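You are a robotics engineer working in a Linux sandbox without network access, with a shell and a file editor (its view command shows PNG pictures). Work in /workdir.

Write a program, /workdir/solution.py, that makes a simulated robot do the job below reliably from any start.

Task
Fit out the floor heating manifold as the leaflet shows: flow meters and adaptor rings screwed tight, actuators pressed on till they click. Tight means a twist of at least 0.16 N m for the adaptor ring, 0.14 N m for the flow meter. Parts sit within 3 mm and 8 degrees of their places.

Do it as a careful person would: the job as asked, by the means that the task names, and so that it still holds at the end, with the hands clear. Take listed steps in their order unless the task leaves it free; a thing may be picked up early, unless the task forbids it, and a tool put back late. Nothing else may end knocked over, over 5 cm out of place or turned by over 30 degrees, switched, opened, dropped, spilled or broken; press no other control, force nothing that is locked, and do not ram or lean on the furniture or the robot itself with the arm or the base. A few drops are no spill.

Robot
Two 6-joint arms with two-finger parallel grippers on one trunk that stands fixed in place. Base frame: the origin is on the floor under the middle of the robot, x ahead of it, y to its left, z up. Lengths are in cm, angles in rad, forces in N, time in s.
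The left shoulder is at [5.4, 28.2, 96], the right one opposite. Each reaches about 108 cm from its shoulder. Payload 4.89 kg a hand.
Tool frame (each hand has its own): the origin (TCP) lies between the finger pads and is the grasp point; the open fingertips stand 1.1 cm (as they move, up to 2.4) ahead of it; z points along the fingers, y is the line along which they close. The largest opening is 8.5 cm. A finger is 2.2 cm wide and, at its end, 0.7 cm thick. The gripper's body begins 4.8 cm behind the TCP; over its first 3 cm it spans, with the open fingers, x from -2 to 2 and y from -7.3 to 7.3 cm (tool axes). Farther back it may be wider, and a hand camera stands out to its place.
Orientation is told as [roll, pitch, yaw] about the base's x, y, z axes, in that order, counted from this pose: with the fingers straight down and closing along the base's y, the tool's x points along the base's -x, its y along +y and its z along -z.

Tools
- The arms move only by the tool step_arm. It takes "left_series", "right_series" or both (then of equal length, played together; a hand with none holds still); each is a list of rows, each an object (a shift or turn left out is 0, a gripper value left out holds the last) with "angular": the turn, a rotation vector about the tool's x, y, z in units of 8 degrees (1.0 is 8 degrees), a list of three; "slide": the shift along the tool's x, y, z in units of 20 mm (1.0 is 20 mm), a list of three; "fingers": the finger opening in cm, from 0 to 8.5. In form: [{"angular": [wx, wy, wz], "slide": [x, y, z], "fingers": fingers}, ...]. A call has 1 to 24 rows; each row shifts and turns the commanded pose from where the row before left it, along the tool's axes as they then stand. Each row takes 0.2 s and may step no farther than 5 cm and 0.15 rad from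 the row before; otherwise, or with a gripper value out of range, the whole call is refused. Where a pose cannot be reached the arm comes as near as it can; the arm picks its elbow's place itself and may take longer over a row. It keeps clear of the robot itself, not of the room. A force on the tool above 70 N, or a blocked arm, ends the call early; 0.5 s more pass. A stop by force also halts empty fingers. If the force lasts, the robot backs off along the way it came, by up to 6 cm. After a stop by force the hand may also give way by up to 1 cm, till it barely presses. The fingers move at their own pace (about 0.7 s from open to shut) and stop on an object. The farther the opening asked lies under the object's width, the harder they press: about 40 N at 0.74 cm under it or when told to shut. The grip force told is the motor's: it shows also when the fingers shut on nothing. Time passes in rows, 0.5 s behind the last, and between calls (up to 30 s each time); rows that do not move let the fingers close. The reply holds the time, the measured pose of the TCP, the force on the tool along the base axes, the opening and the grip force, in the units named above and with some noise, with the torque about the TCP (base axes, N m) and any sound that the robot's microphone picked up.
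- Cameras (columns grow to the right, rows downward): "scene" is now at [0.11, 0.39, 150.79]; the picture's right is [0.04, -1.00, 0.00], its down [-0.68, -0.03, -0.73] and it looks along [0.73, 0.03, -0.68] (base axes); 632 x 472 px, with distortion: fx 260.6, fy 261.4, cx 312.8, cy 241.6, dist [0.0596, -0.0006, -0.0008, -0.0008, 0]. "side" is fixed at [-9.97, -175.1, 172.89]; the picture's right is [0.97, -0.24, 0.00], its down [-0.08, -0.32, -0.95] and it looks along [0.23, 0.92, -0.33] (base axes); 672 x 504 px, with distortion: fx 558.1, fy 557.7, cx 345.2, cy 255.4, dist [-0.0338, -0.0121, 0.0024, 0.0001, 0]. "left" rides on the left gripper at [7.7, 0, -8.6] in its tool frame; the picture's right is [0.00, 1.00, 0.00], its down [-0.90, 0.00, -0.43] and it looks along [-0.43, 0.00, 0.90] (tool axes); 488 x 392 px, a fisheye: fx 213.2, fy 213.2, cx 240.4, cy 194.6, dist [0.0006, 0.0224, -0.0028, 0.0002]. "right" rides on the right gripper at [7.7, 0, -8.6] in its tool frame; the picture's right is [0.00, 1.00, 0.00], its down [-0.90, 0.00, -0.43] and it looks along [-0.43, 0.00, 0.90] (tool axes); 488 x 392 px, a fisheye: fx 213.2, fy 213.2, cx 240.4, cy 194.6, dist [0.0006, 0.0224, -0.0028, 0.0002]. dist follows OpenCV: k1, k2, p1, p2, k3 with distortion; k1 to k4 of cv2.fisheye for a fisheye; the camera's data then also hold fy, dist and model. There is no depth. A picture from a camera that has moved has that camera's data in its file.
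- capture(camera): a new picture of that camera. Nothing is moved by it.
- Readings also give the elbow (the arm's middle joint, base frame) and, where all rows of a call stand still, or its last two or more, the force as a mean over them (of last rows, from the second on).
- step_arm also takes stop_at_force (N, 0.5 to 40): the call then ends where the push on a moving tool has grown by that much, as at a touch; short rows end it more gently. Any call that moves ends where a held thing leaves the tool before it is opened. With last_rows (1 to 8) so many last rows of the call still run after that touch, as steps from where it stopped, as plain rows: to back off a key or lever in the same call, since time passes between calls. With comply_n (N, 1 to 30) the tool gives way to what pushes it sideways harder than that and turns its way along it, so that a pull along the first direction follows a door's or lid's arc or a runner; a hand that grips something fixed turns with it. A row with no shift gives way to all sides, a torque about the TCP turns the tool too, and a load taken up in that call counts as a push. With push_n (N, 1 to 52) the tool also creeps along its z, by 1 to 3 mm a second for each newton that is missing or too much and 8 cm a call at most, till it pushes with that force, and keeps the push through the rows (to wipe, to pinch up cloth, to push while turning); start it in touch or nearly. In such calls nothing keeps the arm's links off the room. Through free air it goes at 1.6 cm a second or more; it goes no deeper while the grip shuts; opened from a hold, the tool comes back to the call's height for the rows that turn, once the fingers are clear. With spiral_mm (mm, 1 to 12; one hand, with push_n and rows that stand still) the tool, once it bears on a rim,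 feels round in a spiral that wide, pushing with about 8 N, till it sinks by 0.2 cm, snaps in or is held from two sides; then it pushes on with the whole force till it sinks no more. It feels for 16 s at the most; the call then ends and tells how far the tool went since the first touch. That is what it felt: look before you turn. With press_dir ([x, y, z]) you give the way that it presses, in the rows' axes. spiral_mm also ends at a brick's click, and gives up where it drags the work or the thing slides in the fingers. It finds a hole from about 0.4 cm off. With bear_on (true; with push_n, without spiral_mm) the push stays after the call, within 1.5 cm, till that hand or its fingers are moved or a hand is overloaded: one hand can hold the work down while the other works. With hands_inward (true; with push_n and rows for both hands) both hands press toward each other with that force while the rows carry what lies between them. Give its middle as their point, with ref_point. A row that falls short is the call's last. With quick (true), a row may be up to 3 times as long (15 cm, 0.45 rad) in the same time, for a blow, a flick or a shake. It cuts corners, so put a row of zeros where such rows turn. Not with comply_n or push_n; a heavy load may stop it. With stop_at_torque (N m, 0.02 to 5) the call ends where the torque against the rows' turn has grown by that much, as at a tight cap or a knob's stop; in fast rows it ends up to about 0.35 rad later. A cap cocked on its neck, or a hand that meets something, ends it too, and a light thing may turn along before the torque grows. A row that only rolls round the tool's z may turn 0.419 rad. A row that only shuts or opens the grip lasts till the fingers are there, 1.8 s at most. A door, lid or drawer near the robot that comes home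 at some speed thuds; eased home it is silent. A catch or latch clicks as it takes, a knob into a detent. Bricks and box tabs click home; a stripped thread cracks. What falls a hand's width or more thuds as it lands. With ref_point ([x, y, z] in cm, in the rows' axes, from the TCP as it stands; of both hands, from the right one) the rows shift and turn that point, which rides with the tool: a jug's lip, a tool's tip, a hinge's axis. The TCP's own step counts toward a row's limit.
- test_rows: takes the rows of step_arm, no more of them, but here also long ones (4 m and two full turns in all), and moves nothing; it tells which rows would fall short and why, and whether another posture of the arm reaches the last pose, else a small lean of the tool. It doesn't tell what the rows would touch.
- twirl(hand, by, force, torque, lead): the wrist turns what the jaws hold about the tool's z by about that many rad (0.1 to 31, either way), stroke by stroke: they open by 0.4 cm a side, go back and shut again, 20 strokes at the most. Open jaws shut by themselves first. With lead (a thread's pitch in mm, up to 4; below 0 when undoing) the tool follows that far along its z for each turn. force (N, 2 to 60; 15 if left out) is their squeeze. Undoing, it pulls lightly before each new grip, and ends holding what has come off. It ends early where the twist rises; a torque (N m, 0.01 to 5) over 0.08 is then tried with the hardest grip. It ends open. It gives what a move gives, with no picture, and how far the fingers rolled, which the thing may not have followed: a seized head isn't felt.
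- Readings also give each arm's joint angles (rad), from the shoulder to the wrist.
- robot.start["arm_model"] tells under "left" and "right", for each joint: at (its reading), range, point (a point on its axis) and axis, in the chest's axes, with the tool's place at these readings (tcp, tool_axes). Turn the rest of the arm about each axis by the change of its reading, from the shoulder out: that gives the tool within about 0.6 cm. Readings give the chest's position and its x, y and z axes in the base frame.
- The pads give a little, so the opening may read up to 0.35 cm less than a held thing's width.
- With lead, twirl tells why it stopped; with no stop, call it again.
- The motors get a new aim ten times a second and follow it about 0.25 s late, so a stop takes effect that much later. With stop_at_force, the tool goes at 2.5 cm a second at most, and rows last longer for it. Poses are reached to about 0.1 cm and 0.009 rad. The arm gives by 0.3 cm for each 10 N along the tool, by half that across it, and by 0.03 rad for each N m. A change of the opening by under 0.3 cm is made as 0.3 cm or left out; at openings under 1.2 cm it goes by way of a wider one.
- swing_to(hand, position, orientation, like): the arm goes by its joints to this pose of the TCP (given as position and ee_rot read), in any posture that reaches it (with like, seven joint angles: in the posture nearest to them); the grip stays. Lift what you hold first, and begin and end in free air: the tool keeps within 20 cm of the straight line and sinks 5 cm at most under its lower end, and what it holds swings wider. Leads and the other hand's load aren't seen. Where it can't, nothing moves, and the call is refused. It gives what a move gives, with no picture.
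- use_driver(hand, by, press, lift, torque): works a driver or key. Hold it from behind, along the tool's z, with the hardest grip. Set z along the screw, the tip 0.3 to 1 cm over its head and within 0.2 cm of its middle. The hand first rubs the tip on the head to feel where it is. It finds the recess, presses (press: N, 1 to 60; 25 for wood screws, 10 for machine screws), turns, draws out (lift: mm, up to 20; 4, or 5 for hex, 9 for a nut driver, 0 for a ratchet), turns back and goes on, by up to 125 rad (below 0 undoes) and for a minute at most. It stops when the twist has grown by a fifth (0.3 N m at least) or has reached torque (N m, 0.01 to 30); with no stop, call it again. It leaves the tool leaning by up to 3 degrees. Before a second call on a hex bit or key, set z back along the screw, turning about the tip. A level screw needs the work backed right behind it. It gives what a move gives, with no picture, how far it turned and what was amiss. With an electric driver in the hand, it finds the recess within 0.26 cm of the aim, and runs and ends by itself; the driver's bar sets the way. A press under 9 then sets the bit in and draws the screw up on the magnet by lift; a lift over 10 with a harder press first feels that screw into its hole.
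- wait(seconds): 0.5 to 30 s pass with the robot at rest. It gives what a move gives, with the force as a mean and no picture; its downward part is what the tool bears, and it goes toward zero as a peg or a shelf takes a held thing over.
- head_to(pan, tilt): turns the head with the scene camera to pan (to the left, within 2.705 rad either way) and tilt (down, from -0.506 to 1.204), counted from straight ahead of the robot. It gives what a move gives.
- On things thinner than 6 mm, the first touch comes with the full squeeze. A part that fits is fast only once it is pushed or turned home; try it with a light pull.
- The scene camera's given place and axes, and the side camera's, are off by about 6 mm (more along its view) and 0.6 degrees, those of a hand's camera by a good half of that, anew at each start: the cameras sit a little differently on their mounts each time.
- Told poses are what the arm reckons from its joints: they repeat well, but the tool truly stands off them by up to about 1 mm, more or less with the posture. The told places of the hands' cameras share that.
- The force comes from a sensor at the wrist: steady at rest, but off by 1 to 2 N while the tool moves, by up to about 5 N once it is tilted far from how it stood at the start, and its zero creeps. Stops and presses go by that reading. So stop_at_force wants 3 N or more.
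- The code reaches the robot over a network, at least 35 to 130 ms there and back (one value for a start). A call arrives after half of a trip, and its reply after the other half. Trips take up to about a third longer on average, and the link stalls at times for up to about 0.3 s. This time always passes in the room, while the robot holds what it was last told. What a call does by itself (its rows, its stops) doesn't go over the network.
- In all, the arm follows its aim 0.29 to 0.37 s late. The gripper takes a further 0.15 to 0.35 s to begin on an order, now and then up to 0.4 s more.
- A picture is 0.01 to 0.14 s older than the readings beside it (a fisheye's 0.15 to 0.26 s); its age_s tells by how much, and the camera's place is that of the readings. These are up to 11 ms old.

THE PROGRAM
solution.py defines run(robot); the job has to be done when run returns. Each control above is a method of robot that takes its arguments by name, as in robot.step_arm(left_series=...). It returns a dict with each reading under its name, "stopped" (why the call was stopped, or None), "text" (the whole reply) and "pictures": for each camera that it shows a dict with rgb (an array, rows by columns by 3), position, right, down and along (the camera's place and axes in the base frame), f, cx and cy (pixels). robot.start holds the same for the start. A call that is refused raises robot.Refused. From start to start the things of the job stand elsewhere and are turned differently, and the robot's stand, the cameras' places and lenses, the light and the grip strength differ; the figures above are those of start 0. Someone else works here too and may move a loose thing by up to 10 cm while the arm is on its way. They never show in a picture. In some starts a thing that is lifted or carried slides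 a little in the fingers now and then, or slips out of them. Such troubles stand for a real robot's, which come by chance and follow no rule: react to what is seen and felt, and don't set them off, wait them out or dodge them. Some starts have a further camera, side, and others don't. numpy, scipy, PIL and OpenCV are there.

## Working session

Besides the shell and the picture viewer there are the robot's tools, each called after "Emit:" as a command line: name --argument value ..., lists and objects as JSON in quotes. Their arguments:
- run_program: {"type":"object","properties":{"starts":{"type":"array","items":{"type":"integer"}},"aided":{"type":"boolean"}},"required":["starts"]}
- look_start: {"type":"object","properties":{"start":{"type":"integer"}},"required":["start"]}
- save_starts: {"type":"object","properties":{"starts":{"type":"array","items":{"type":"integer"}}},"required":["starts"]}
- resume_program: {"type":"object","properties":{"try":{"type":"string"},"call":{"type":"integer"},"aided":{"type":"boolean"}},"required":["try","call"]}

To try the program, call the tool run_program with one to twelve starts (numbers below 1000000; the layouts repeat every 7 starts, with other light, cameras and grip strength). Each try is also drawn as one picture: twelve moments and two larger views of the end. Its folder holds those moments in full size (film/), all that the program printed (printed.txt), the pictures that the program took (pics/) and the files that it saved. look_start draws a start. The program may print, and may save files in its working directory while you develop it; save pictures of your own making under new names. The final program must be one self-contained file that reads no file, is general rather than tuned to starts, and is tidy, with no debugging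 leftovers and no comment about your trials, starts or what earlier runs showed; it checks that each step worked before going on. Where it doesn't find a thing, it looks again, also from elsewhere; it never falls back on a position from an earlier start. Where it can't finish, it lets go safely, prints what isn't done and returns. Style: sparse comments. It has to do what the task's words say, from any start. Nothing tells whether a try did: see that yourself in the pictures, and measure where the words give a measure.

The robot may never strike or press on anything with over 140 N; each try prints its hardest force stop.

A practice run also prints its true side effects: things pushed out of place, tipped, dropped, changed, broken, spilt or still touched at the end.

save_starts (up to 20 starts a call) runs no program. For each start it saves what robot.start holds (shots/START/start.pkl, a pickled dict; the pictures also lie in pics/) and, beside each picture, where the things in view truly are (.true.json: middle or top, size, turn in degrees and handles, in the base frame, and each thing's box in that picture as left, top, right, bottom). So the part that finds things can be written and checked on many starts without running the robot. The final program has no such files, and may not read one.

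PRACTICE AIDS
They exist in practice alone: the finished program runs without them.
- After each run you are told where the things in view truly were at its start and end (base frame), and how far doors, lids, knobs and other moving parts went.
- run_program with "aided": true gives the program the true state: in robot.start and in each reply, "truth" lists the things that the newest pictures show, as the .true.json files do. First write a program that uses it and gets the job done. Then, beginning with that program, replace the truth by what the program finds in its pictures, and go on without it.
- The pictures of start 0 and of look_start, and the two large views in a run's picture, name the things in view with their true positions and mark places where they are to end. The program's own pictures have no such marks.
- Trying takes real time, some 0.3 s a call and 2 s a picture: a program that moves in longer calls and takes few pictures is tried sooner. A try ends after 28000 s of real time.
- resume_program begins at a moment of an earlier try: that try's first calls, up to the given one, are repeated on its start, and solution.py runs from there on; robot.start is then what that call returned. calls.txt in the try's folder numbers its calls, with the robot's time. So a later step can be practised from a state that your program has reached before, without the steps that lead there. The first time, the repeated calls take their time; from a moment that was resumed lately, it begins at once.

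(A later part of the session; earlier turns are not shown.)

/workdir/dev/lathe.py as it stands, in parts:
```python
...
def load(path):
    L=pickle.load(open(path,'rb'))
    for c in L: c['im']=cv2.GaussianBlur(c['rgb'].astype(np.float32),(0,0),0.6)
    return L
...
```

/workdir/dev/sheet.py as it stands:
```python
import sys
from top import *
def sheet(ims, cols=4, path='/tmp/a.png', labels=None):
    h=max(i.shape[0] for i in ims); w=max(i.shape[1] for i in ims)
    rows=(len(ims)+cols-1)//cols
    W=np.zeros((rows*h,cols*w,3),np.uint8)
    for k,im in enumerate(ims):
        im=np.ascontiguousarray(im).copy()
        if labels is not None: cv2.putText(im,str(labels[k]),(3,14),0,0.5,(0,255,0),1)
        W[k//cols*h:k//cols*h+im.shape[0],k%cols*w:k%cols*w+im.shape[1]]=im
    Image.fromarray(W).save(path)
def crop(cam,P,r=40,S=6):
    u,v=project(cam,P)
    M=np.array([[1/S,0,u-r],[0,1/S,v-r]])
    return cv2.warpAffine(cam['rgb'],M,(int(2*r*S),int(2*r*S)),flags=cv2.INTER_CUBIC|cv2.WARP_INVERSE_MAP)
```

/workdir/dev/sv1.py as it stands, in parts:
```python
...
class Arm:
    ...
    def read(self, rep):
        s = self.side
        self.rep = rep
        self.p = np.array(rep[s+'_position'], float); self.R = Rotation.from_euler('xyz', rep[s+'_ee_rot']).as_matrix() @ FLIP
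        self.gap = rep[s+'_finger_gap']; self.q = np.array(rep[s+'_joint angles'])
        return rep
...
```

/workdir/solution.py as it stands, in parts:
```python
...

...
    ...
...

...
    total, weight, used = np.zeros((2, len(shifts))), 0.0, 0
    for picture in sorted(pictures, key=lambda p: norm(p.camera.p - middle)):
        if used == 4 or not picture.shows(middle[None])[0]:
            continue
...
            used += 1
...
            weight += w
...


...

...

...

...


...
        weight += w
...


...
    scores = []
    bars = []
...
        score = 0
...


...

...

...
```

View /tmp/a.png

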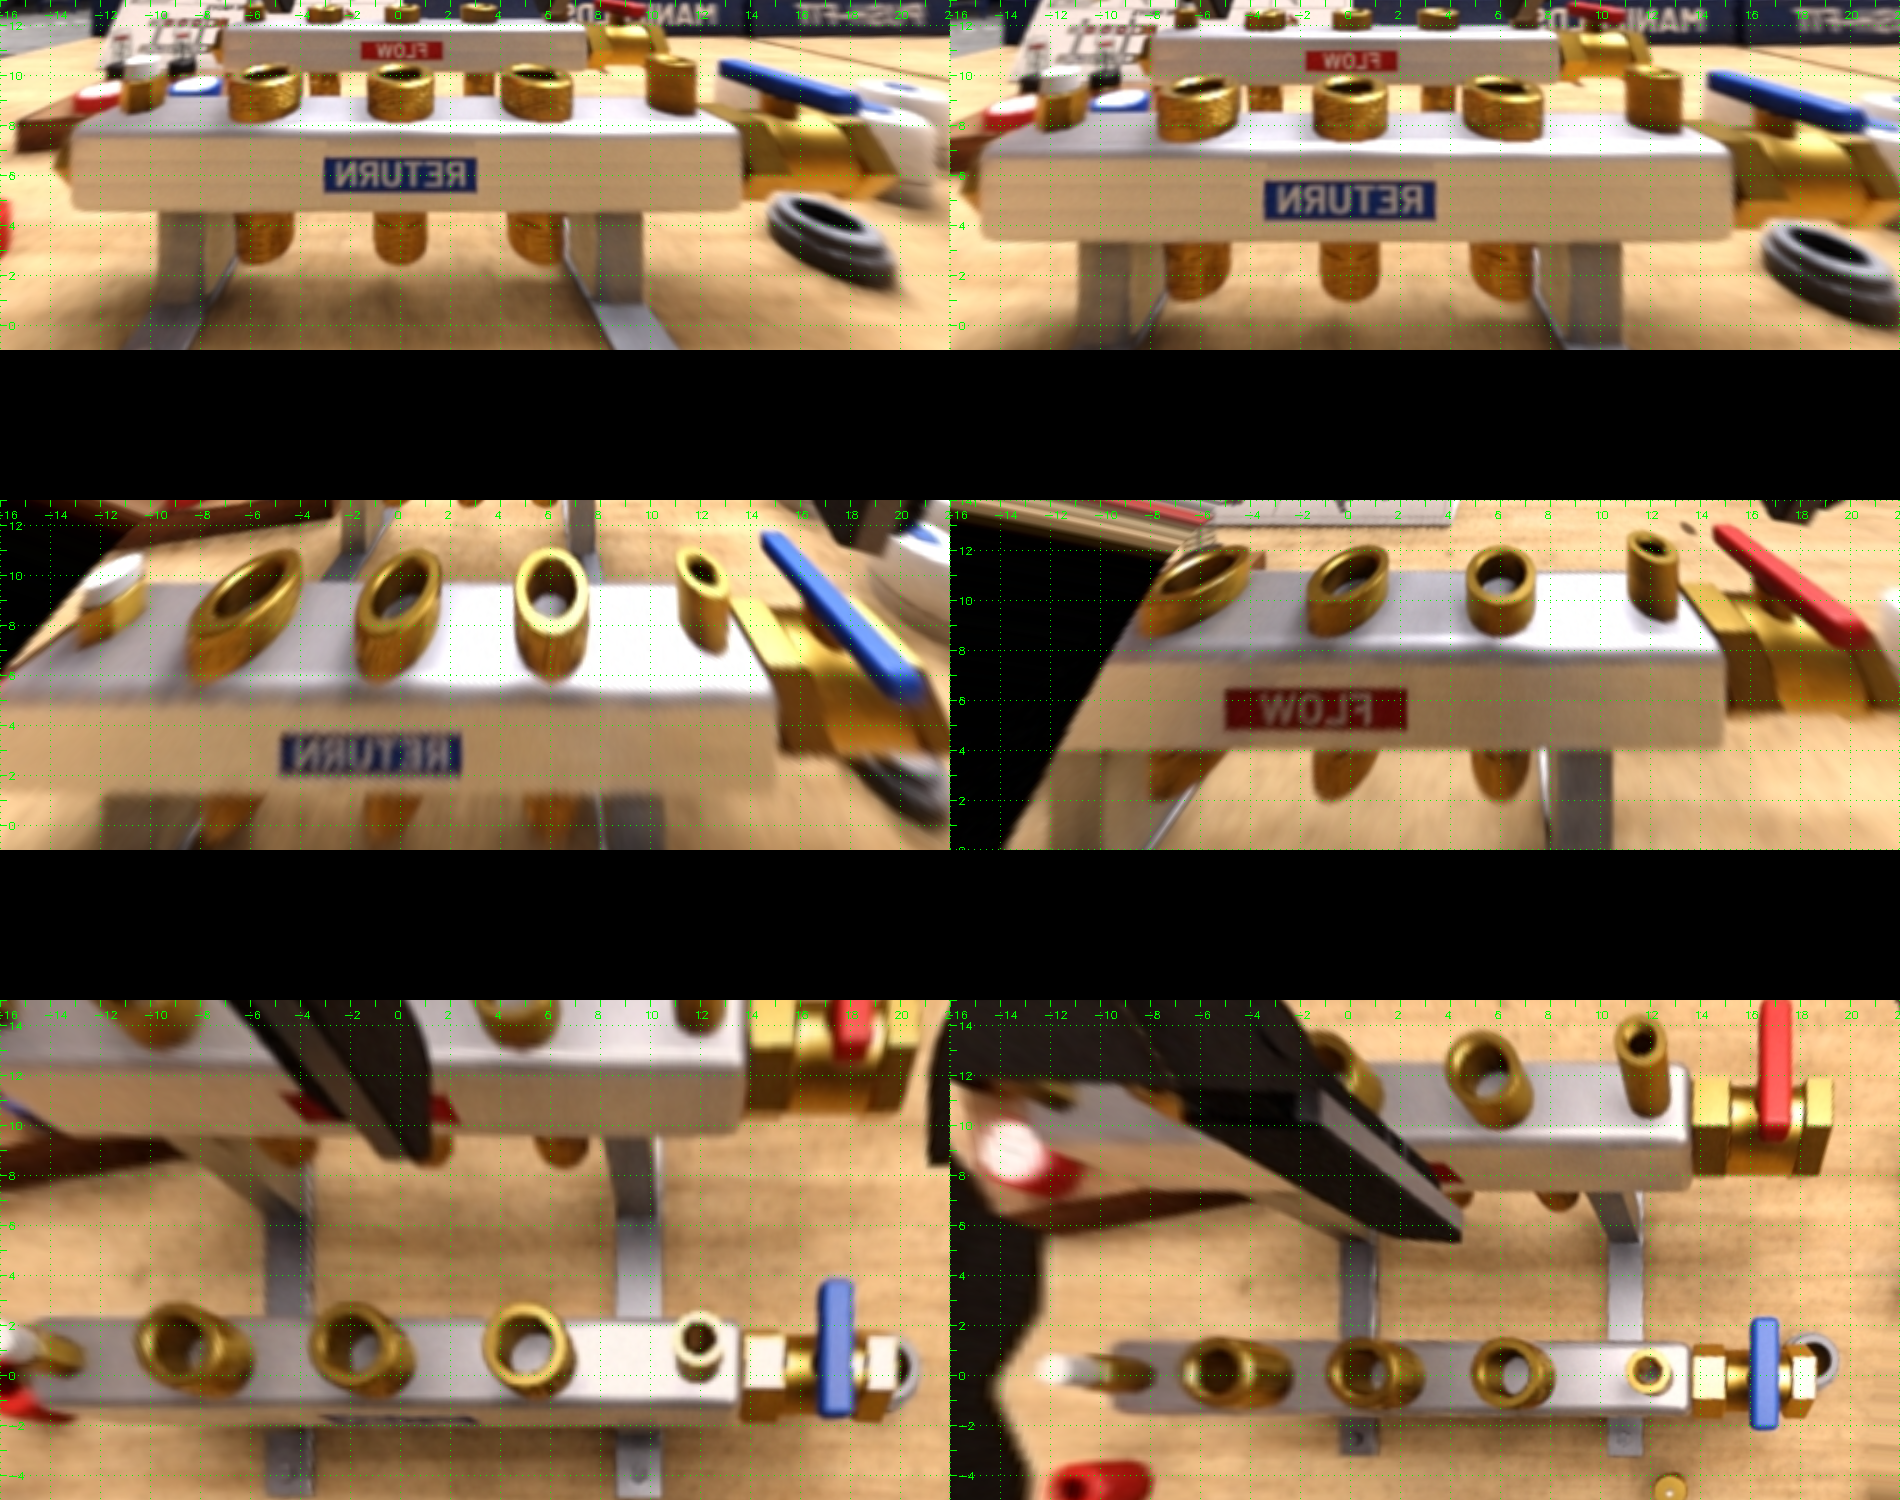

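```bash
cd /workdir/dev; cat > col0.py <<'E'
from lathe import *
import glob
def logs(s): return load(glob.glob('../runs/0[01][09]_start%d/log.pkl'%s)[0])
if __name__=='__main__':
    ims=[]
    for s,sel in [(0,[0,1,2,3,4,8,9]),(7,[0,1,2,3,4,8,9]),(11,[0,1,2,3,4,8,9])]:
        L=logs(s); ims+=[L[i]['rgb'][:330] for i in (0,2,3,4,9)]
    sheet([cv2.resize(i,None,fx=.85,fy=.85,interpolation=cv2.INTER_AREA) for i in ims],5)
E
python col0.py; cd /workdir/dev;  python -c "
from lathe import *
L=load('../runs/003_start0/log.pkl')
ims=[crop(L[i],np.array(p),r,150/r) for i,p,r in [(16,(98.8,-24.3,78.8),70),(15,(98.8,-24.3,78.8),55),(16,(94,-19.9,77),50),(19,(73.1,-26.3,75),50),(27,(72,26.7,75),50),(29,(72.6,37,75.5),45),(30,(86.3,29.2,76.6),65)]]
L=load('../runs/006_start0/log.pkl'); print([c['tag'] for c in L])
ims+=[c['rgb'][60:360,90:390] for c in L if c['tag'] in('over','in','rel')][:7]
L=load('../runs/008_start0/log.pkl'); print([c['tag'] for c in L])
ims+=[c['rgb'][60:360,90:390] for c in L if c['tag'] in('over','rel')][:7]
sheet(ims,7,'/tmp/b.png')
"
```

```text
['over', 'in', 'end', 'end']
['', '', 'over', 'in', 'rel', '', 'over', 'in', 'rel', '', 'over', 'in', 'rel']
```

View /tmp/a.png

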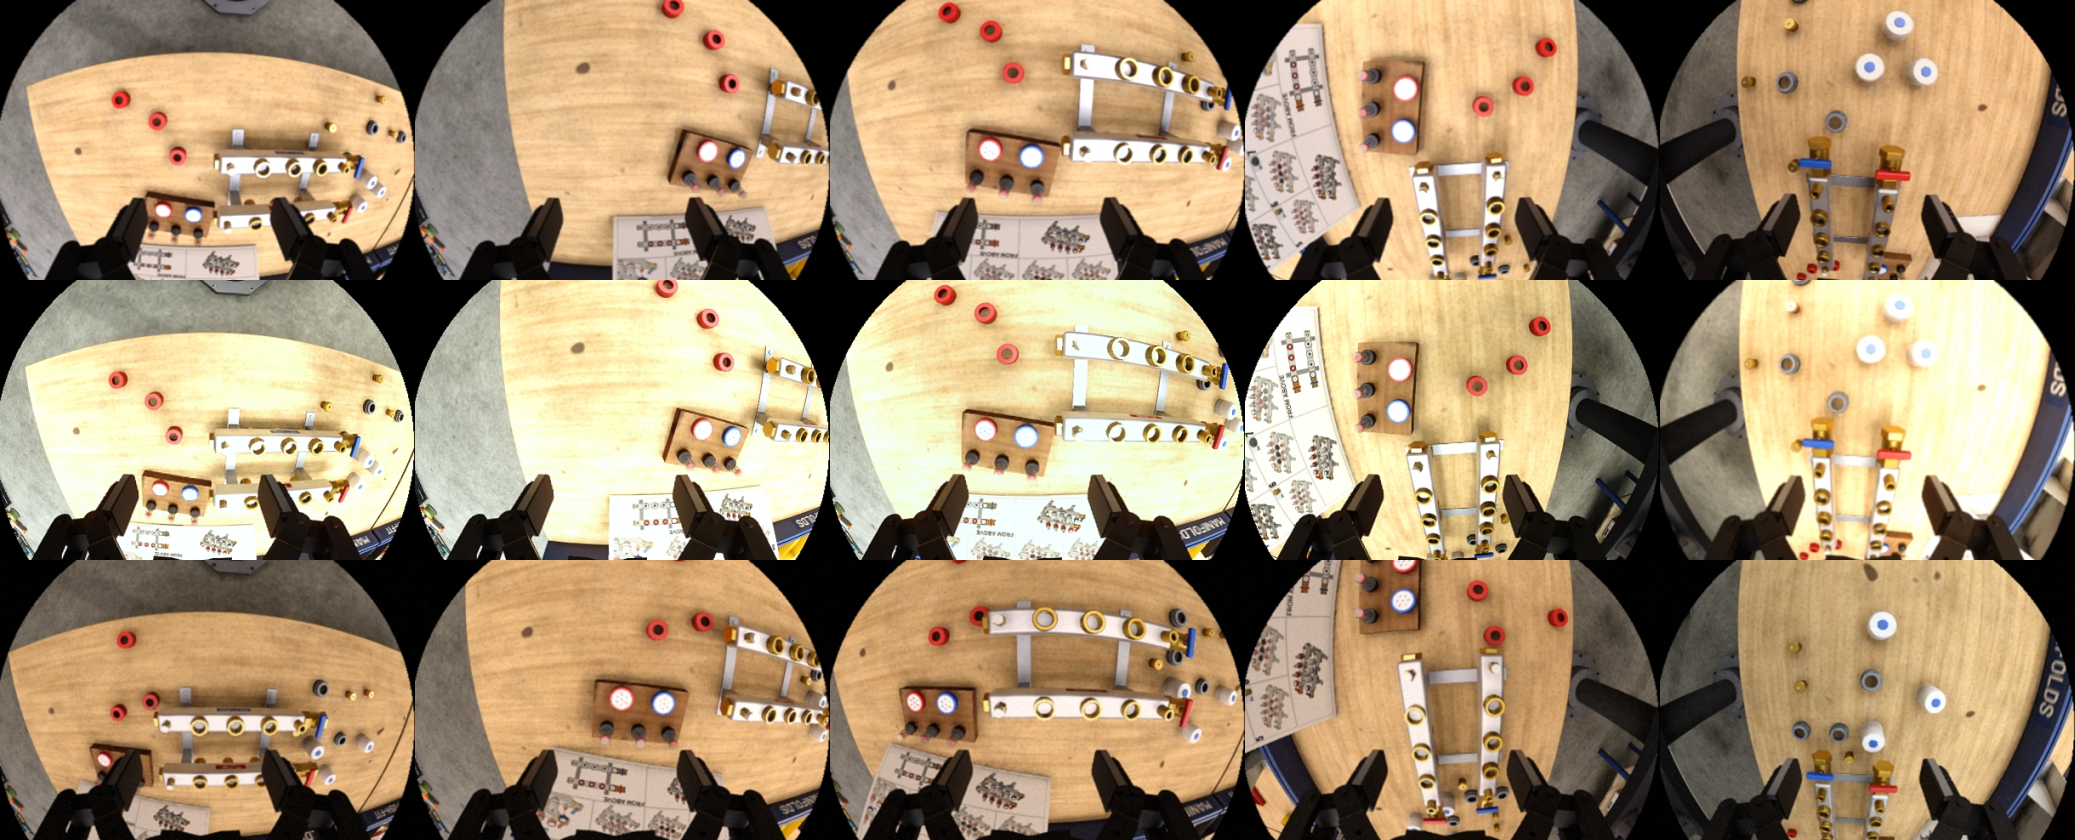

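View /tmp/b.png

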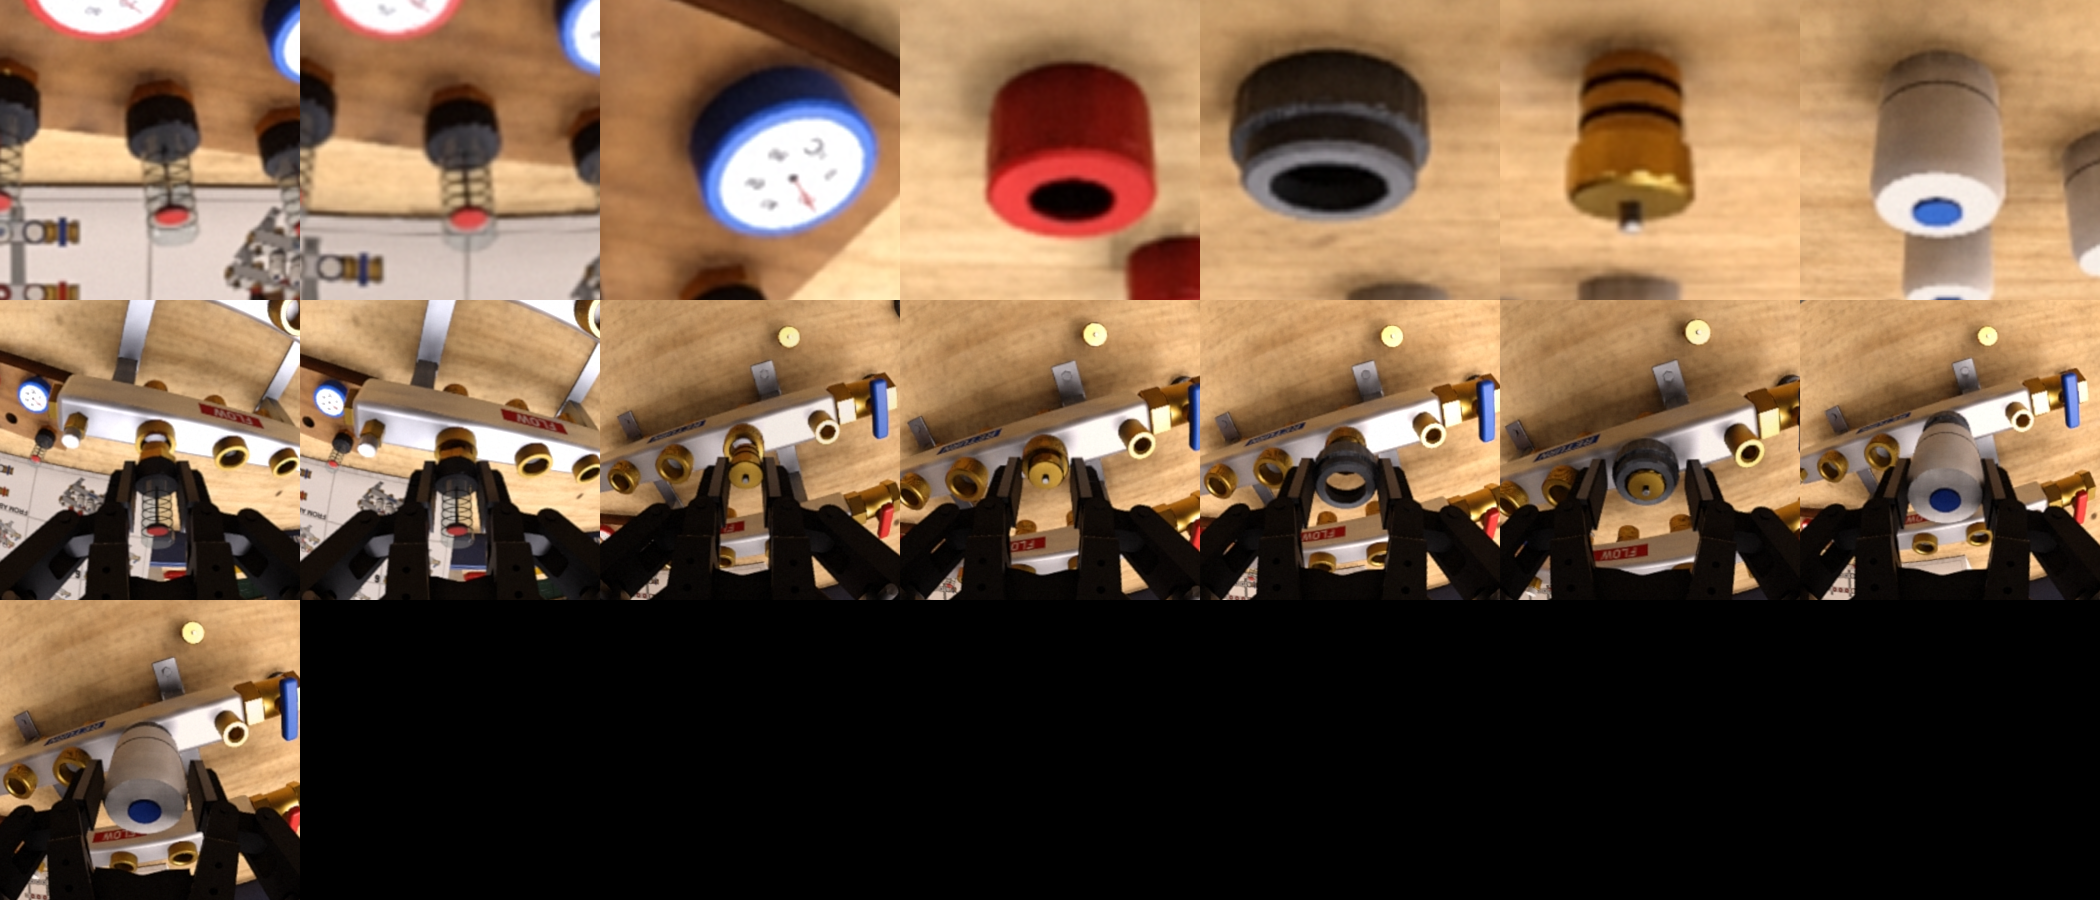

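```bash
cd /workdir/src && cat > a_head.py <<'E'
"""Fits out a floor heating manifold with two arms, guided by the hand cameras and by touch.

Lengths are in cm, angles in rad, forces in N and torques in N m.
"""
from collections import namedtuple
from functools import lru_cache
from itertools import product

import cv2
import numpy as np
from scipy.ndimage import maximum_filter
from scipy.optimize import least_squares
from scipy.spatial.transform import Rotation

X, Y, Z = UPRIGHT = np.eye(3)
FLIP = np.diag([-1.0, 1.0, -1.0])
RED, BLUE, PALE, GREY, DARK, BRASS, CLEAR = range(7)


class Trouble(Exception):
    """A step did not work."""


# ---------------------------------------------------------------- geometry

def turn(vector):
    return Rotation.from_rotvec(vector).as_matrix()


def norm(v):
    return np.linalg.norm(v, axis=-1)


def unit(v):
    return v / (norm(v)[..., None] + 1e-12)


def ramp(v, low, high):
    return np.clip((v - low) / (high - low), 0, 1)


def attitude(yaw, tilt):
    """Tool axes with level jaws and the fingers leaning by tilt towards yaw."""
    return turn(yaw * Z) @ turn(-tilt * Y) @ FLIP


def square(reach, step):
    line = np.arange(-round(reach / step), round(reach / step) + 1) * step
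    return np.stack(np.meshgrid(line, line), -1).reshape(-1, 2)


class Pose(namedtuple('Pose', 'p R')):
    def __matmul__(self, other):
        if isinstance(other, Pose):
            return Pose(self @ other.p, self.R @ other.R)
        return self.p + np.asarray(other) @ self.R.T

    def __add__(self, shift):
        return Pose(self.p + shift, self.R)

    def inverse(self):
        return Pose(-self.p @ self.R, self.R.T)


class Solid(namedtuple('Solid', 'pose half round')):
    """A box, or a cylinder along its z."""

    def at(self, pose):
        return self._replace(pose=pose @ self.pose)

    def distance(self, points):
        q = np.abs((points - self.pose.p) @ self.pose.R)
        if self.round:
            q = np.stack([np.hypot(q[..., 0], q[..., 1]), q[..., 2]], -1) - self.half[1:]
        else:
            q = q - self.half
        return norm(np.maximum(q, 0)) + np.minimum(q.max(-1), 0)

    def hides(self, points, eye, margin=0.0):
        start = (points - self.pose.p) @ self.pose.R
        way = (eye - points) @ self.pose.R + 1e-9
        half = self.half + margin
        a, b = (-half - start) / way, (half - start) / way
        low = np.maximum(np.minimum(a, b).max(-1), 0)
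        high = np.minimum(np.maximum(a, b).min(-1), 1)
        if not self.round:
            return high > low
        start, way = start[:, :2], way[:, :2]
        nearest = np.clip(-(start * way).sum(-1) / (way * way).sum(-1), low, high)
        return (high > low) & (norm(start + nearest[:, None] * way) < half[0])

    def skin(self, spacing):
        lines = [np.linspace(-1, 1, int(np.ceil(2 * h / spacing)) + 1) for h in self.half]
        q = np.array([v for v in product(*lines) if max(map(abs, v)) == 1])
        if self.round:
            q[:, :2] = unit(q[:, :2]) * np.abs(q[:, :2]).max(1, keepdims=True)
        return self.pose @ (q * self.half)


def box(xs, ys, zs):
    ends = np.array([xs, ys, zs], float)
    return Solid(Pose(ends.mean(1), UPRIGHT), np.abs(ends[:, 1] - ends[:, 0]) / 2, False)


def cylinder(radius, low, high, x=0.0, y=0.0):
    return box((x - radius, x + radius), (y - radius, y + radius), (low, high))._replace(round=True)


def unhidden(points, eye, solids, margin=0.0):
    seen = np.ones(len(points), bool)
    for solid in solids:
        seen &= ~solid.hides(points, eye, margin)
    return seen
E
cat > b_shapes.py <<'E'


# ---------------------------------------------------------------- the things

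class Lathe:
    """A turned thing. The profile lists (radius, height, tone of the face up to there)."""

    def __init__(self, profile, count=36):
        angle = np.linspace(0, 2 * np.pi, count, endpoint=False)
        radial = np.stack([np.cos(angle), np.sin(angle), 0 * angle], 1)
        self.walls, edges, faces = [], [], []
        self.height = max(z for _, z, _ in profile)
        self.radius = max(r for r, _, _ in profile)
        for (r0, z0, _), (r1, z1, tone) in zip(profile, profile[1:]):
            if r0 == r1:
                self.walls.append((r0, z0, z1, tone))
            outward = unit((z1 - z0) * radial[::2] + (r0 - r1) * Z)
            strips = int(np.ceil(np.hypot(r1 - r0, z1 - z0) / 0.6))
            for t in (np.arange(strips) + 0.5) / strips:
                r, z = r0 + t * (r1 - r0), z0 + t * (z1 - z0)
                if tone != CLEAR:
                    faces += [(*p, *n, tone, r) for p, n in zip(r * radial[::2] + z * Z, outward)]
        for r, z, _ in profile:
            for u in radial[::1 if r > 1.1 else 2] if r > 0.3 else ():
                edges.append((*(r * u + z * Z), *np.cross(Z, u)))
        self.edges, self.faces = np.array(edges), np.array(faces)
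        self.solids = [cylinder(r, a, b) for r, a, b, _ in self.walls]
        self.opaque = [s for s, wall in zip(self.solids, self.walls) if wall[3] != CLEAR]

    def outline(self, eye):
        """Points and tangents of the edges that show from the eye."""
        rows = [self.edges]
        for (r, a, b, _), side in product(self.walls, (-1, 1)):
            t = np.arctan2(eye[1], eye[0]) + side * np.arccos(min(r / norm(eye[:2]), 1))
            rows += [[(r * np.cos(t), r * np.sin(t), z, *Z)] for z in np.arange(a + 0.12, b, 0.25)]
        rows = np.vstack(rows)
        rows = rows[unhidden(rows[:, :3], eye, self.opaque, -0.02)]
        return rows[:, :3], rows[:, 3:]

    def surface(self, eye):
        """Points, tones and apparent areas of the faces that show from the eye."""
        rows = self.faces
        facing = (unit(eye - rows[:, :3]) * rows[:, 3:6]).sum(1)
        seen = (facing > 0.25) & unhidden(rows[:, :3], eye, self.opaque, -0.02)
        return rows[seen, :3], rows[seen, 6].astype(int), (facing * rows[:, 7])[seen]


def tube(outer, inner, height):
    return Lathe([(outer, -height, None), (outer, 0, BRASS), (inner, 0, BRASS)])


def thermometer(tone):
    return Lathe([(0, 0, None), (.42, 0, GREY), (.42, 2, GREY), (1.94, 2, tone), (1.94, 3.3, tone),
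                  (1.64, 3.3, tone), (0, 3.3, PALE)])


METER = Lathe([(0, 0, None), (.92, 0, BRASS), (.92, 1, BRASS), (1.15, 1, BRASS), (1.15, 1.75, BRASS),
               (1.24, 1.75, DARK), (1.24, 2.95, DARK), (.8, 2.95, DARK), (.8, 6.4, CLEAR)])
COLLAR = Lathe([(1.4, 0, None), (1.67, 0, RED), (1.67, 2.2, RED), (.86, 2.2, RED)])
INSERT = Lathe([(0, 0, None), (.84, 0, BRASS), (.84, 1.63, BRASS), (1.03, 1.63, BRASS),
                (1.03, 2.49, BRASS), (.17, 2.49, BRASS), (.17, 3, CLEAR)])
RING = Lathe([(1.5, 0, None), (1.94, 0, GREY), (1.94, 1.15, GREY), (1.6, 1.15, GREY),
              (1.6, 1.9, GREY), (1.12, 1.9, GREY)])
ACTUATOR = Lathe([(1.65, 0, None), (2.1, 0, PALE), (2.1, 1.38, PALE), (2.1, 5.0, PALE),
                  (.82, 5.08, PALE), (0, 5.08, BLUE)])

# The manifold's frame lies on the bench under the middle return port; the flow bar is behind it.
RETURN_PORTS = [np.array([0, y, 9.65]) for y in (-6, 0, 6)]
FLOW_PORTS = [np.array([11, y, 11.2]) for y in (-6, 0, 6)]
RETURN_POCKET, FLOW_POCKET = np.array([0, 12, 10.25]), np.array([11, 12, 12.2])
SOCKETS = ([(tube(1.45, 1.02, 1.6), p) for p in RETURN_PORTS]
           + [(tube(1.38, .98, 1.15), p) for p in FLOW_PORTS]
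           + [(tube(.84, .48, 2.15), p) for p in (RETURN_POCKET, FLOW_POCKET)])
BAR = [box((-1.65, 1.65), (-13.2, 13.7), (4.65, 8.05)), box((-2.4, 2.4), (16.4, 17.5), (8.4, 9.35)),
       Solid(Pose(np.array([0, 16.65, 6.35]), turn(np.pi / 2 * X)), np.array([1.8, 1.8, 3.0]), True),
       box((-1.4, 1.4), (-14.3, -13.2), (4.9, 7.8)), cylinder(.85, 8, 10.25, 0, -11.3),
       box((-1.1, 1.1), (-7.1, 7.1), (2.3, 4.65))]
MANIFOLD = [s.at(Pose(shift, UPRIGHT)) for s in BAR for shift in (0 * X, 11 * X + 2 * Z)]
MANIFOLD += [shape.solids[0].at(Pose(p, UPRIGHT)) for shape, p in SOCKETS]
MANIFOLD += [box(xs, (y - .85, y + .85), (0, top)) for y in (-8.85, 8.85)
             for xs, top in (((-5, 16), .5), ((-1.3, 1.3), 4.7), ((9.7, 12.3), 6.7))]


def fingertip(gap):
    return np.sqrt(5.75 ** 2 - (gap / 2 - 0.57) ** 2) - 3.3


@lru_cache(None)
def gripper(gap):
    """The hand's solids in the tool frame; the last is the camera."""
    g, tip = gap / 2, fingertip(gap)
    finger = [(1.1, g, g + .75, tip - 1.9, tip), (1.1, g, g + 1.05, tip - 3.1, tip - 1.9),
              (1.3, g, g + 2, tip - 3.9, tip - 3.1), (1.3, g, g + 3.1, tip - 5.4, tip - 3.9),
              (1.95, g, g + 1.4, -4.8, tip - 3.8), (1.3, g, g + 4.1, -5.5, tip - 5.4),
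              (1.4, 3.5, 6.0 + g / 3.2, -9.5, -5.3)]
    solids = [box((-x, x), (s * a, s * b), (low, high))
              for x, a, b, low, high in finger for s in (-1, 1)]
    return solids + [box((-2, 2), (-3.5, 3.5), (-9.5, -4.8)), cylinder(3.9, -15, -9.3),
                     box((-5.4, -3), (-2, 2), (-12.3, -8)), box((6.3, 9.7), (-1.6, 1.6), (-11.3, -7.7))]
E
cat > c_vision.py <<'E'


# ---------------------------------------------------------------- seeing

def sample(image, uv):
    flat = uv.reshape(-1, 2).astype(np.float32)
    padded = np.pad(flat, ((0, -len(flat) % 1024 + 1024), (0, 0))).reshape(-1, 1024, 2)
    values = cv2.remap(image, padded, None, cv2.INTER_LINEAR, borderMode=cv2.BORDER_REPLICATE)
    return values.reshape(padded.size // 2, -1)[:len(flat)].reshape(*uv.shape[:-1], image.shape[2])


class Picture:
    """A hand camera's picture; its place follows the arm's calibration as that improves."""

    def __init__(self, arm, shot):
        self.arm, self.shot, self.reading, self.gap = arm, shot, arm.reading, round(arm.gap, 1)
        rgb = cv2.GaussianBlur(shot['rgb'].astype(np.float32), (0, 0), 0.6)
        self.image = 16 * np.sqrt(rgb + 12)
        r, g, b = np.moveaxis(rgb + 8, 2, 0)
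        light, redness, yellowness = (r + g + b) / 3, (r - g) / (r + g), (g - b) / (g + b)
        warmth = (r - b) / (r + b)
        bench = light > np.percentile(light, 65)
        wood_light, wood_warmth, wood_yellow = (np.median(v[bench]) for v in (light, warmth, yellowness))
        red = ramp(redness - 0.7 * np.maximum(yellowness, 0), 0.1, 0.22)
        blue = ramp(-warmth, 0.08, 0.22)
        dark = ramp(light / wood_light, 0.6, 0.4) * (1 - red) * (1 - blue)
        usual = wood_warmth + 0.35 * np.clip(1 - light / wood_light, 0, 0.5)
        plain = ramp(warmth / np.maximum(usual, 0.06), 0.8, 0.5) * (1 - blue) * (1 - red)
        brass = ramp(yellowness - wood_yellow - 0.1 * (1 - light / wood_light), 0.04, 0.18) * (1 - red)
        self.tones = np.dstack([red, blue, plain * (1 - dark), plain * ramp(light / wood_light, 1, .8),
                                dark * ramp(warmth, 0.36, 0.24), brass]).astype(np.float32)

    @property
    def tool(self):
        return self.reading + self.arm.offset

    @property
    def camera(self):
        return self.tool @ self.arm.mount

    def pixels(self, points):
        camera, shot = self.camera, self.shot
        q = (points - camera.p) @ camera.R
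        r = norm(q[..., :2]) + 1e-9
        t = np.arctan2(r, q[..., 2])
        t = t * np.polyval([*shot['dist'][3::-1], 1], t * t)
        return q[..., :2] * (t / r)[..., None] * (shot['f'], shot['fy']) + (shot['cx'], shot['cy'])

    def shows(self, points, scenery=()):
        camera, uv = self.camera, self.pixels(points)
        seen = np.all((uv > 4) & (uv < np.array(self.image.shape[1::-1]) - 5), 1)
        seen &= unit(points - camera.p) @ camera.R[:, 2] > np.cos(1.08)
        seen &= unhidden(self.tool.inverse() @ points, self.arm.mount.p, gripper(self.gap)[:-3], 0.08)
        if seen.any():
            middle = points[seen].mean(0)
            spread = norm(points[seen] - middle).max() + 1.5
            ray = np.linspace(middle, camera.p, 20)
            near = [s for s in scenery if s.distance(ray).min() < spread]
            seen[seen] = unhidden(points[seen], camera.p, near, -0.03)
        return seen

    def edges(self, shape, pose, scenery):
        """The shape's visible edge points, their pixels and normals, and their share of all."""
        points, tangents = shape.outline(pose.inverse() @ self.camera.p)
        seen = self.shows(pose @ points, scenery)
        points, tangents = points[seen], tangents[seen]
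        uv = self.pixels(pose @ points)
        along = unit(self.pixels(pose @ (points + 0.01 * tangents)) - uv)
        return points, uv, along[:, ::-1] * (1, -1), seen.mean()

    def contrast(self, uv, normals):
        return norm(sample(self.image, uv + 0.7 * normals) - sample(self.image, uv - 0.7 * normals))

    def edge_score(self, uv, normals, shifts):
        uv = uv + shifts[:, None]
        step = self.contrast(uv, normals) - 0.7 * self.contrast(uv, normals[:, ::-1] * (1, -1))
        step = np.maximum(step, 0)
        return (step / (step + 10)).mean(1)

    def tone_score(self, shape, pose, scenery, shifts):
        points, tones, area = shape.surface(pose.inverse() @ self.camera.p)
        area = area * self.shows(pose @ points, scenery) + 1e-6
        area /= np.sqrt(np.bincount(tones, area)[tones])
        uv = self.pixels(pose @ points) + shifts[:, None]
        score = sum(sample(self.tones[..., [t]], uv[:, tones == t])[..., 0] @ area[tones == t]
                    for t in set(tones))
        return score / area.sum()


def likeness(shape, pose, pictures, scenery, shifts=np.zeros((1, 3))):
    """How well edges and colours bear out the shape at each shift from the pose."""
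    middle = pose @ (shape.height / 2 * Z)
    total, weight = np.zeros((2, len(shifts))), 0.0
    for picture in pictures:
        _, uv, normals, share = picture.edges(shape, pose, scenery)
        if share > 0.45:
            moves = picture.pixels(middle + shifts) - picture.pixels(middle)
            w = (share * 25 / norm(picture.camera.p - middle)) ** 2
            total += w * np.array([picture.edge_score(uv, normals, moves),
                                   picture.tone_score(shape, pose, scenery, moves)])
            weight += w
    return total / (weight + 0.1)


def adjust(x, sights, windows, stiffness):
    """Fits x so that the edges of sights(x), a list of (picture, shape, pose, scenery), meet the
    pictures' edges. Gives x and the share of edge points that agree."""
    start = x = np.array(x, float)
    for window in windows:
        matches, steps = [], np.arange(-window, window + 0.01, 0.2)
        for picture, shape, pose, scenery in sights(x):
            points, uv, normals, _ = picture.edges(shape, pose, scenery)
            line = uv[:, None] + steps[:, None] * normals[:, None]
            contrast = picture.contrast(line, normals[:, None])
            best = (contrast * (1 - 0.3 * (steps / window) ** 2)).argmax(1)
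            good = (best > 0) & (best < len(steps) - 1) & (contrast.max(1, initial=0) > 6)
            trust = np.sqrt(np.minimum(contrast.max(1, initial=0) / 25, 1))
            matches.append((points[good], line[np.arange(len(uv)), best][good],
                            (normals * trust[:, None])[good], len(uv)))

        def misses(x):
            rows = [((s[0].pixels(s[2] @ m[0]) - m[1]) * m[2]).sum(1) for s, m in zip(sights(x), matches)]
            return np.concatenate(rows)

        def cost(x):
            miss = misses(x) / 0.5
            return np.r_[np.sign(miss) * np.sqrt(np.log1p(miss ** 2)), (x - start) * stiffness]

        x = x + least_squares(lambda d: cost(x + d), 0 * x, max_nfev=12, x_scale='jac').x
    return x, (np.abs(misses(x)) < 0.7).sum() / (sum(m[3] for m in matches) + 10)


def tone_map(pictures, points, scenery=()):
    """The tones at the points, averaged over the pictures that show them."""
    total, weight = np.zeros((len(points), 6)), np.full(len(points), 0.05)
    for picture in pictures:
        w = picture.shows(points, scenery) * (25 / norm(points - picture.camera.p)) ** 2
        total += w[:, None] * sample(picture.tones, picture.pixels(points))
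        weight += w
    return total / weight[:, None]


def plan_grid(xs, ys, z, step):
    x, y = np.meshgrid(np.arange(*xs, step), np.arange(*ys, step), indexing='ij')
    return np.stack([x, y, np.full(x.shape, z)], -1)


def spot_manifold(pictures, bench):
    """The manifold's rough pose, from its coloured handles, chrome bars and brass fittings."""
    scores = []
    bars = []
    for lift in (0, 2):
        grid = plan_grid((50, 115), (-60, 60), bench + 8.8 + lift, 0.4)
        tones = tone_map(pictures, grid.reshape(-1, 3)).reshape(*grid.shape[:2], 6)
        bars.append(cv2.GaussianBlur(tones.astype(np.float32), (0, 0), 1.2))
    places = plan_grid((60, 100), (-40, 36), bench, 0.4).reshape(-1, 3)
    chrome = [(0, y) for y in (-9, -3, 3, 9.5)]
    brass = [(0, y) for y in (-7.2, -4.8, -1.2, 1.2, 4.8, 7.2, 12, 14.5, 19)]
    handle = [(x, 17) for x in (-1.6, 0, 1.6)]
    for yaw in np.arange(-0.6, 0.61, 0.04):
        score = 0
        for tones, back, colour in zip(bars, (0, 11), (BLUE, RED)):
            for marks, tone in ((chrome, [PALE, GREY]), (brass, [BRASS]), (handle, [colour])):
                marks = (np.array(marks) + (back, 0)) @ turn(yaw * Z)[:2, :2].T
                cells = (places[:, None, :2] + marks - grid[0, 0, :2]) / 0.4
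                score += sample(tones[..., tone], cells[..., ::-1]).max(-1).mean(1)
        scores.append((score.max() / 6, Pose(places[score.argmax()], turn(yaw * Z))))
    return max(scores, key=lambda s: s[0])


def calibrate(arm, pictures, manifold, scenery):
    """Fits the camera's mount and the arm's offset to the manifold's sockets. Gives the manifold's
    pose as this arm sees it, and the share of edge points that agree."""
    mount = arm.mount

    def place(x):
        arm.mount = mount @ Pose(x[:3], turn(x[3:6] / 20))
        return Pose(manifold.p + x[6:9], turn(x[9] / 10 * Z) @ manifold.R)

    def sights(x):
        frame = place(x)
        hiding = [s.at(frame) for s in scenery]
        return [(picture, SOCKETS[k][0], Pose(frame @ SOCKETS[k][1], frame.R), hiding)
                for picture, k in pairs]

    pairs = [(picture, k) for picture in pictures for k, (_, p) in enumerate(SOCKETS)
             if unit(picture.camera.p - manifold @ p)[2] > 0.55]
    x = np.zeros(10)
    stiffness = np.array([1, 1, 1, 2, 2, 2, .2, .2, .5, .2])
    for reach in (1.1, 0.5, 0.2):
        marks = []
        for picture, shape, pose, hiding in sights(x):
            _, uv, normals, share = picture.edges(shape, pose, hiding)
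            scale = picture.shot['f'] / norm(picture.camera.p - pose.p)
            shifts = square(reach * scale, max(reach * scale / 14, 0.4))
            marks.append(picture.pixels(pose.p) + shifts[picture.edge_score(uv, normals, shifts).argmax()]
                         if share > 0.8 else None)

        def misses(x):
            frame = place(x)
            return np.concatenate([picture.pixels(frame @ SOCKETS[k][1]) - mark for (picture, k), mark
                                   in zip(pairs, marks) if mark is not None] + [x * stiffness])

        x = least_squares(misses, x, loss='soft_l1', f_scale=0.5).x
        x = least_squares(misses, x, loss='cauchy', f_scale=1.0).x
    x, agreement = adjust(x, sights, (2, 1.4), stiffness)
    return place(x), agreement
E
cat > /workdir/dev/lib.py <<'E'
import glob, pickle, time, sys
from PIL import Image
for f in sorted(glob.glob('/workdir/src/[a-z]_*.py')): exec(compile(open(f).read(), f, 'exec'))
np.set_printoptions(suppress=True,linewidth=170,precision=2)
class FA:
    def __init__(s,c):
        s.offset=np.zeros(3); s.side=c['side']
        s.mount=Pose(c['p'],c['R']).inverse()@Pose(np.array(c['position']),np.array([c['right'],c['down'],c['along']]).T)
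def pics(path):
    L=pickle.load(open(path,'rb')); A={}; out=[]
    for c in L:
        a=A.setdefault(c['side'],FA(c)); a.reading=Pose(c['p'],c['R']); a.gap=c['gap']; out.append(Picture(a,c))
    return A,out
def survey(s): return pics(glob.glob('/workdir/runs/0[01][09]_start%d/log.pkl'%s)[0])
def sheet(ims, cols=4, path='/tmp/a.png', labels=None):
    h=max(i.shape[0] for i in ims); w=max(i.shape[1] for i in ims)
    rows=(len(ims)+cols-1)//cols
    W=np.zeros((rows*h,cols*w,3),np.uint8)
    for k,im in enumerate(ims):
        im=np.ascontiguousarray(im).copy()
        if labels is not None: cv2.putText(im,str(labels[k]),(3,14),0,0.45,(0,255,0),1)
        W[k//cols*h:k//cols*h+im.shape[0],k%cols*w:k%cols*w+im.shape[1]]=im
    Image.fromarray(W).save(path)
def over(pic,shape,pose,scenery=(),size=200):
    c=pose@(shape.height/2*Z); o=pic.pixels(c); r=max(14,(np.hypot(shape.radius,shape.height/2)+0.6)*213/norm(pic.camera.p-c)); S=size/2/r
    im=cv2.warpAffine(pic.shot['rgb'],np.array([[1/S,0,o[0]-r],[0,1/S,o[1]-r]]),(size,size),flags=cv2.INTER_CUBIC|cv2.WARP_INVERSE_MAP)
    for p in pic.edges(shape,pose,scenery)[1]: cv2.circle(im,tuple(np.round((p-o+r)*S).astype(int)),1,(0,255,255),-1)
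    return im
E
cd /workdir/dev; cat > t1.py <<'E'
from lib import *
for s in range(12):
    A,P=survey(s); t=time.time()
    sc,M=spot_manifold(P,74.0); t1=time.time()
    print(s,round(sc,2),M.p,round(np.arctan2(M.R[1,0],M.R[0,0]),3),round(t1-t,1))
    for side,a in A.items():
        m0=a.mount; t=time.time()
        F,ag=calibrate(a,[p for p in P if p.arm is a],M,MANIFOLD)
        print('   ',side,F.p,round(np.arctan2(F.R[1,0],F.R[0,0]),3),round(ag,2),a.mount.p-m0.p,Rotation.from_matrix(m0.R.T@a.mount.R).as_rotvec()*57,round(time.time()-t,1))
E
python t1.py
```

```text
0 0.61 [79.2 -2.  74. ] 0.0 2.8
    right [79.42 -1.48 73.99] -0.0 0.7 [-0.13 -0.22  0.24] [ 0.25 -0.36  0.07] 0.9
    left [79.53 -1.59 74.01] -0.001 0.76 [-0.27  0.4   0.17] [ 0.22 -0.02 -0.35] 0.9
1 0.52 [79.2  8.4 74. ] 0.0 3.0
    right [79.51  8.45 74.3 ] 0.005 0.68 [-0.12 -0.02  0.07] [ 0.24  0.14 -0.45] 0.4
    left [79.51  8.41 75.07] -0.002 0.77 [-0.77  0.    0.07] [-0.35  0.14 -0.17] 1.2
2 0.67 [79.2 -1.6 74. ] 0.0 2.9
    right [79.54 -1.56 73.99] 0.001 0.72 [-0.32  0.04 -0.2 ] [ 0.16  0.06 -0.02] 0.8
    left [79.54 -1.54 73.56] -0.002 0.81 [-0.47 -0.03  0.32] [ 0.03 -0.19 -0.26] 0.9
3 0.64 [79.6 -1.6 74. ] 0.0 2.9
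    right [79.53 -1.55 74.15] 0.002 0.77 [ 0.08  0.57 -0.63] [ 0.04 -0.15 -0.08] 0.7
    left [79.55 -1.52 73.72] -0.001 0.77 [ 0.04 -0.29 -0.07] [ 0.12  0.31 -0.17] 0.9
4 0.61 [ 79.2 -11.6  74. ] 0.0 3.0
    right [ 79.53 -11.51  74.19] 0.001 0.75 [-0.09 -0.3   0.05] [ 0.16  0.15 -0.01] 1.2
    left [ 79.53 -11.55  73.85] -0.0 0.75 [-0.24  0.16  0.11] [ 0.16  0.09 -0.11] 0.5
5 0.63 [ 79.6 -22.   74. ] 0.0 2.8
    right [ 79.46 -21.56  74.01] -0.0 0.66 [ 0.47  0.17 -0.91] [-0.32 -0.18 -0.19] 1.7
    left [ 80.34 -21.89  73.62] 0.012 0.72 [ 0.03 -0.04 -0.16] [-0.06 -0.03 -0.74] 0.2
6 0.66 [79.2 -1.6 74. ] 0.0 2.9
    right [79.4  -1.52 73.31] 0.006 0.71 [-0.12  0.12 -0.16] [ 0.21 -0.51 -0.43] 0.8
    left [79.46 -1.5  73.6 ] -0.004 0.78 [-0.1   0.02 -0.1 ] [0.41 0.3  0.2 ] 0.9
7 0.66 [79.2 -2.  74. ] 0.0 2.8
    right [79.48 -1.5  74.09] 0.001 0.69 [0.01 0.43 0.02] [-0.16  0.04  0.25] 0.9
    left [79.46 -1.54 73.76] -0.002 0.76 [ 0.12  0.13 -0.06] [0.03 0.18 0.14] 0.9
8 0.63 [79.6  8.  74. ] 0.0 2.8
    right [79.59  8.44 73.19] 0.0 0.74 [ 0.54 -0.3  -0.13] [ 0.13  0.23 -0.26] 0.5
    left [79.56  8.5  73.69] -0.001 0.74 [ 0.2   0.12 -0.08] [0.41 0.07 0.03] 1.2
9 0.66 [79.2 -1.6 74. ] 0.0 3.1
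    right [79.46 -1.41 73.92] 0.005 0.78 [-0.09 -0.12  0.32] [-0.22  0.5   0.08] 0.8
    left [79.57 -1.46 73.29] -0.0 0.77 [ 0.04  0.22 -0.16] [ 0.18  0.18 -0.23] 0.9
10 0.63 [79.2 -2.  74. ] 0.0 2.7
    right [79.47 -1.53 74.18] 0.001 0.73 [-0.48 -0.07  0.04] [-0.05  0.11 -0.29] 0.8
    left [79.53 -1.51 74.04] -0.001 0.8 [-0.05  0.25  0.01] [ 0.04  0.55 -0.09] 0.9
11 0.68 [ 79.2 -12.   74. ] 0.0 2.8
    right [ 79.56 -11.51  74.21] -0.002 0.79 [-0.39  0.24 -0.37] [-0.15  0.02  0.17] 1.0
    left [ 79.53 -11.49  73.97] -0.001 0.74 [ 0.18  0.28 -0.01] [0.18 0.23 0.  ] 0.4
```

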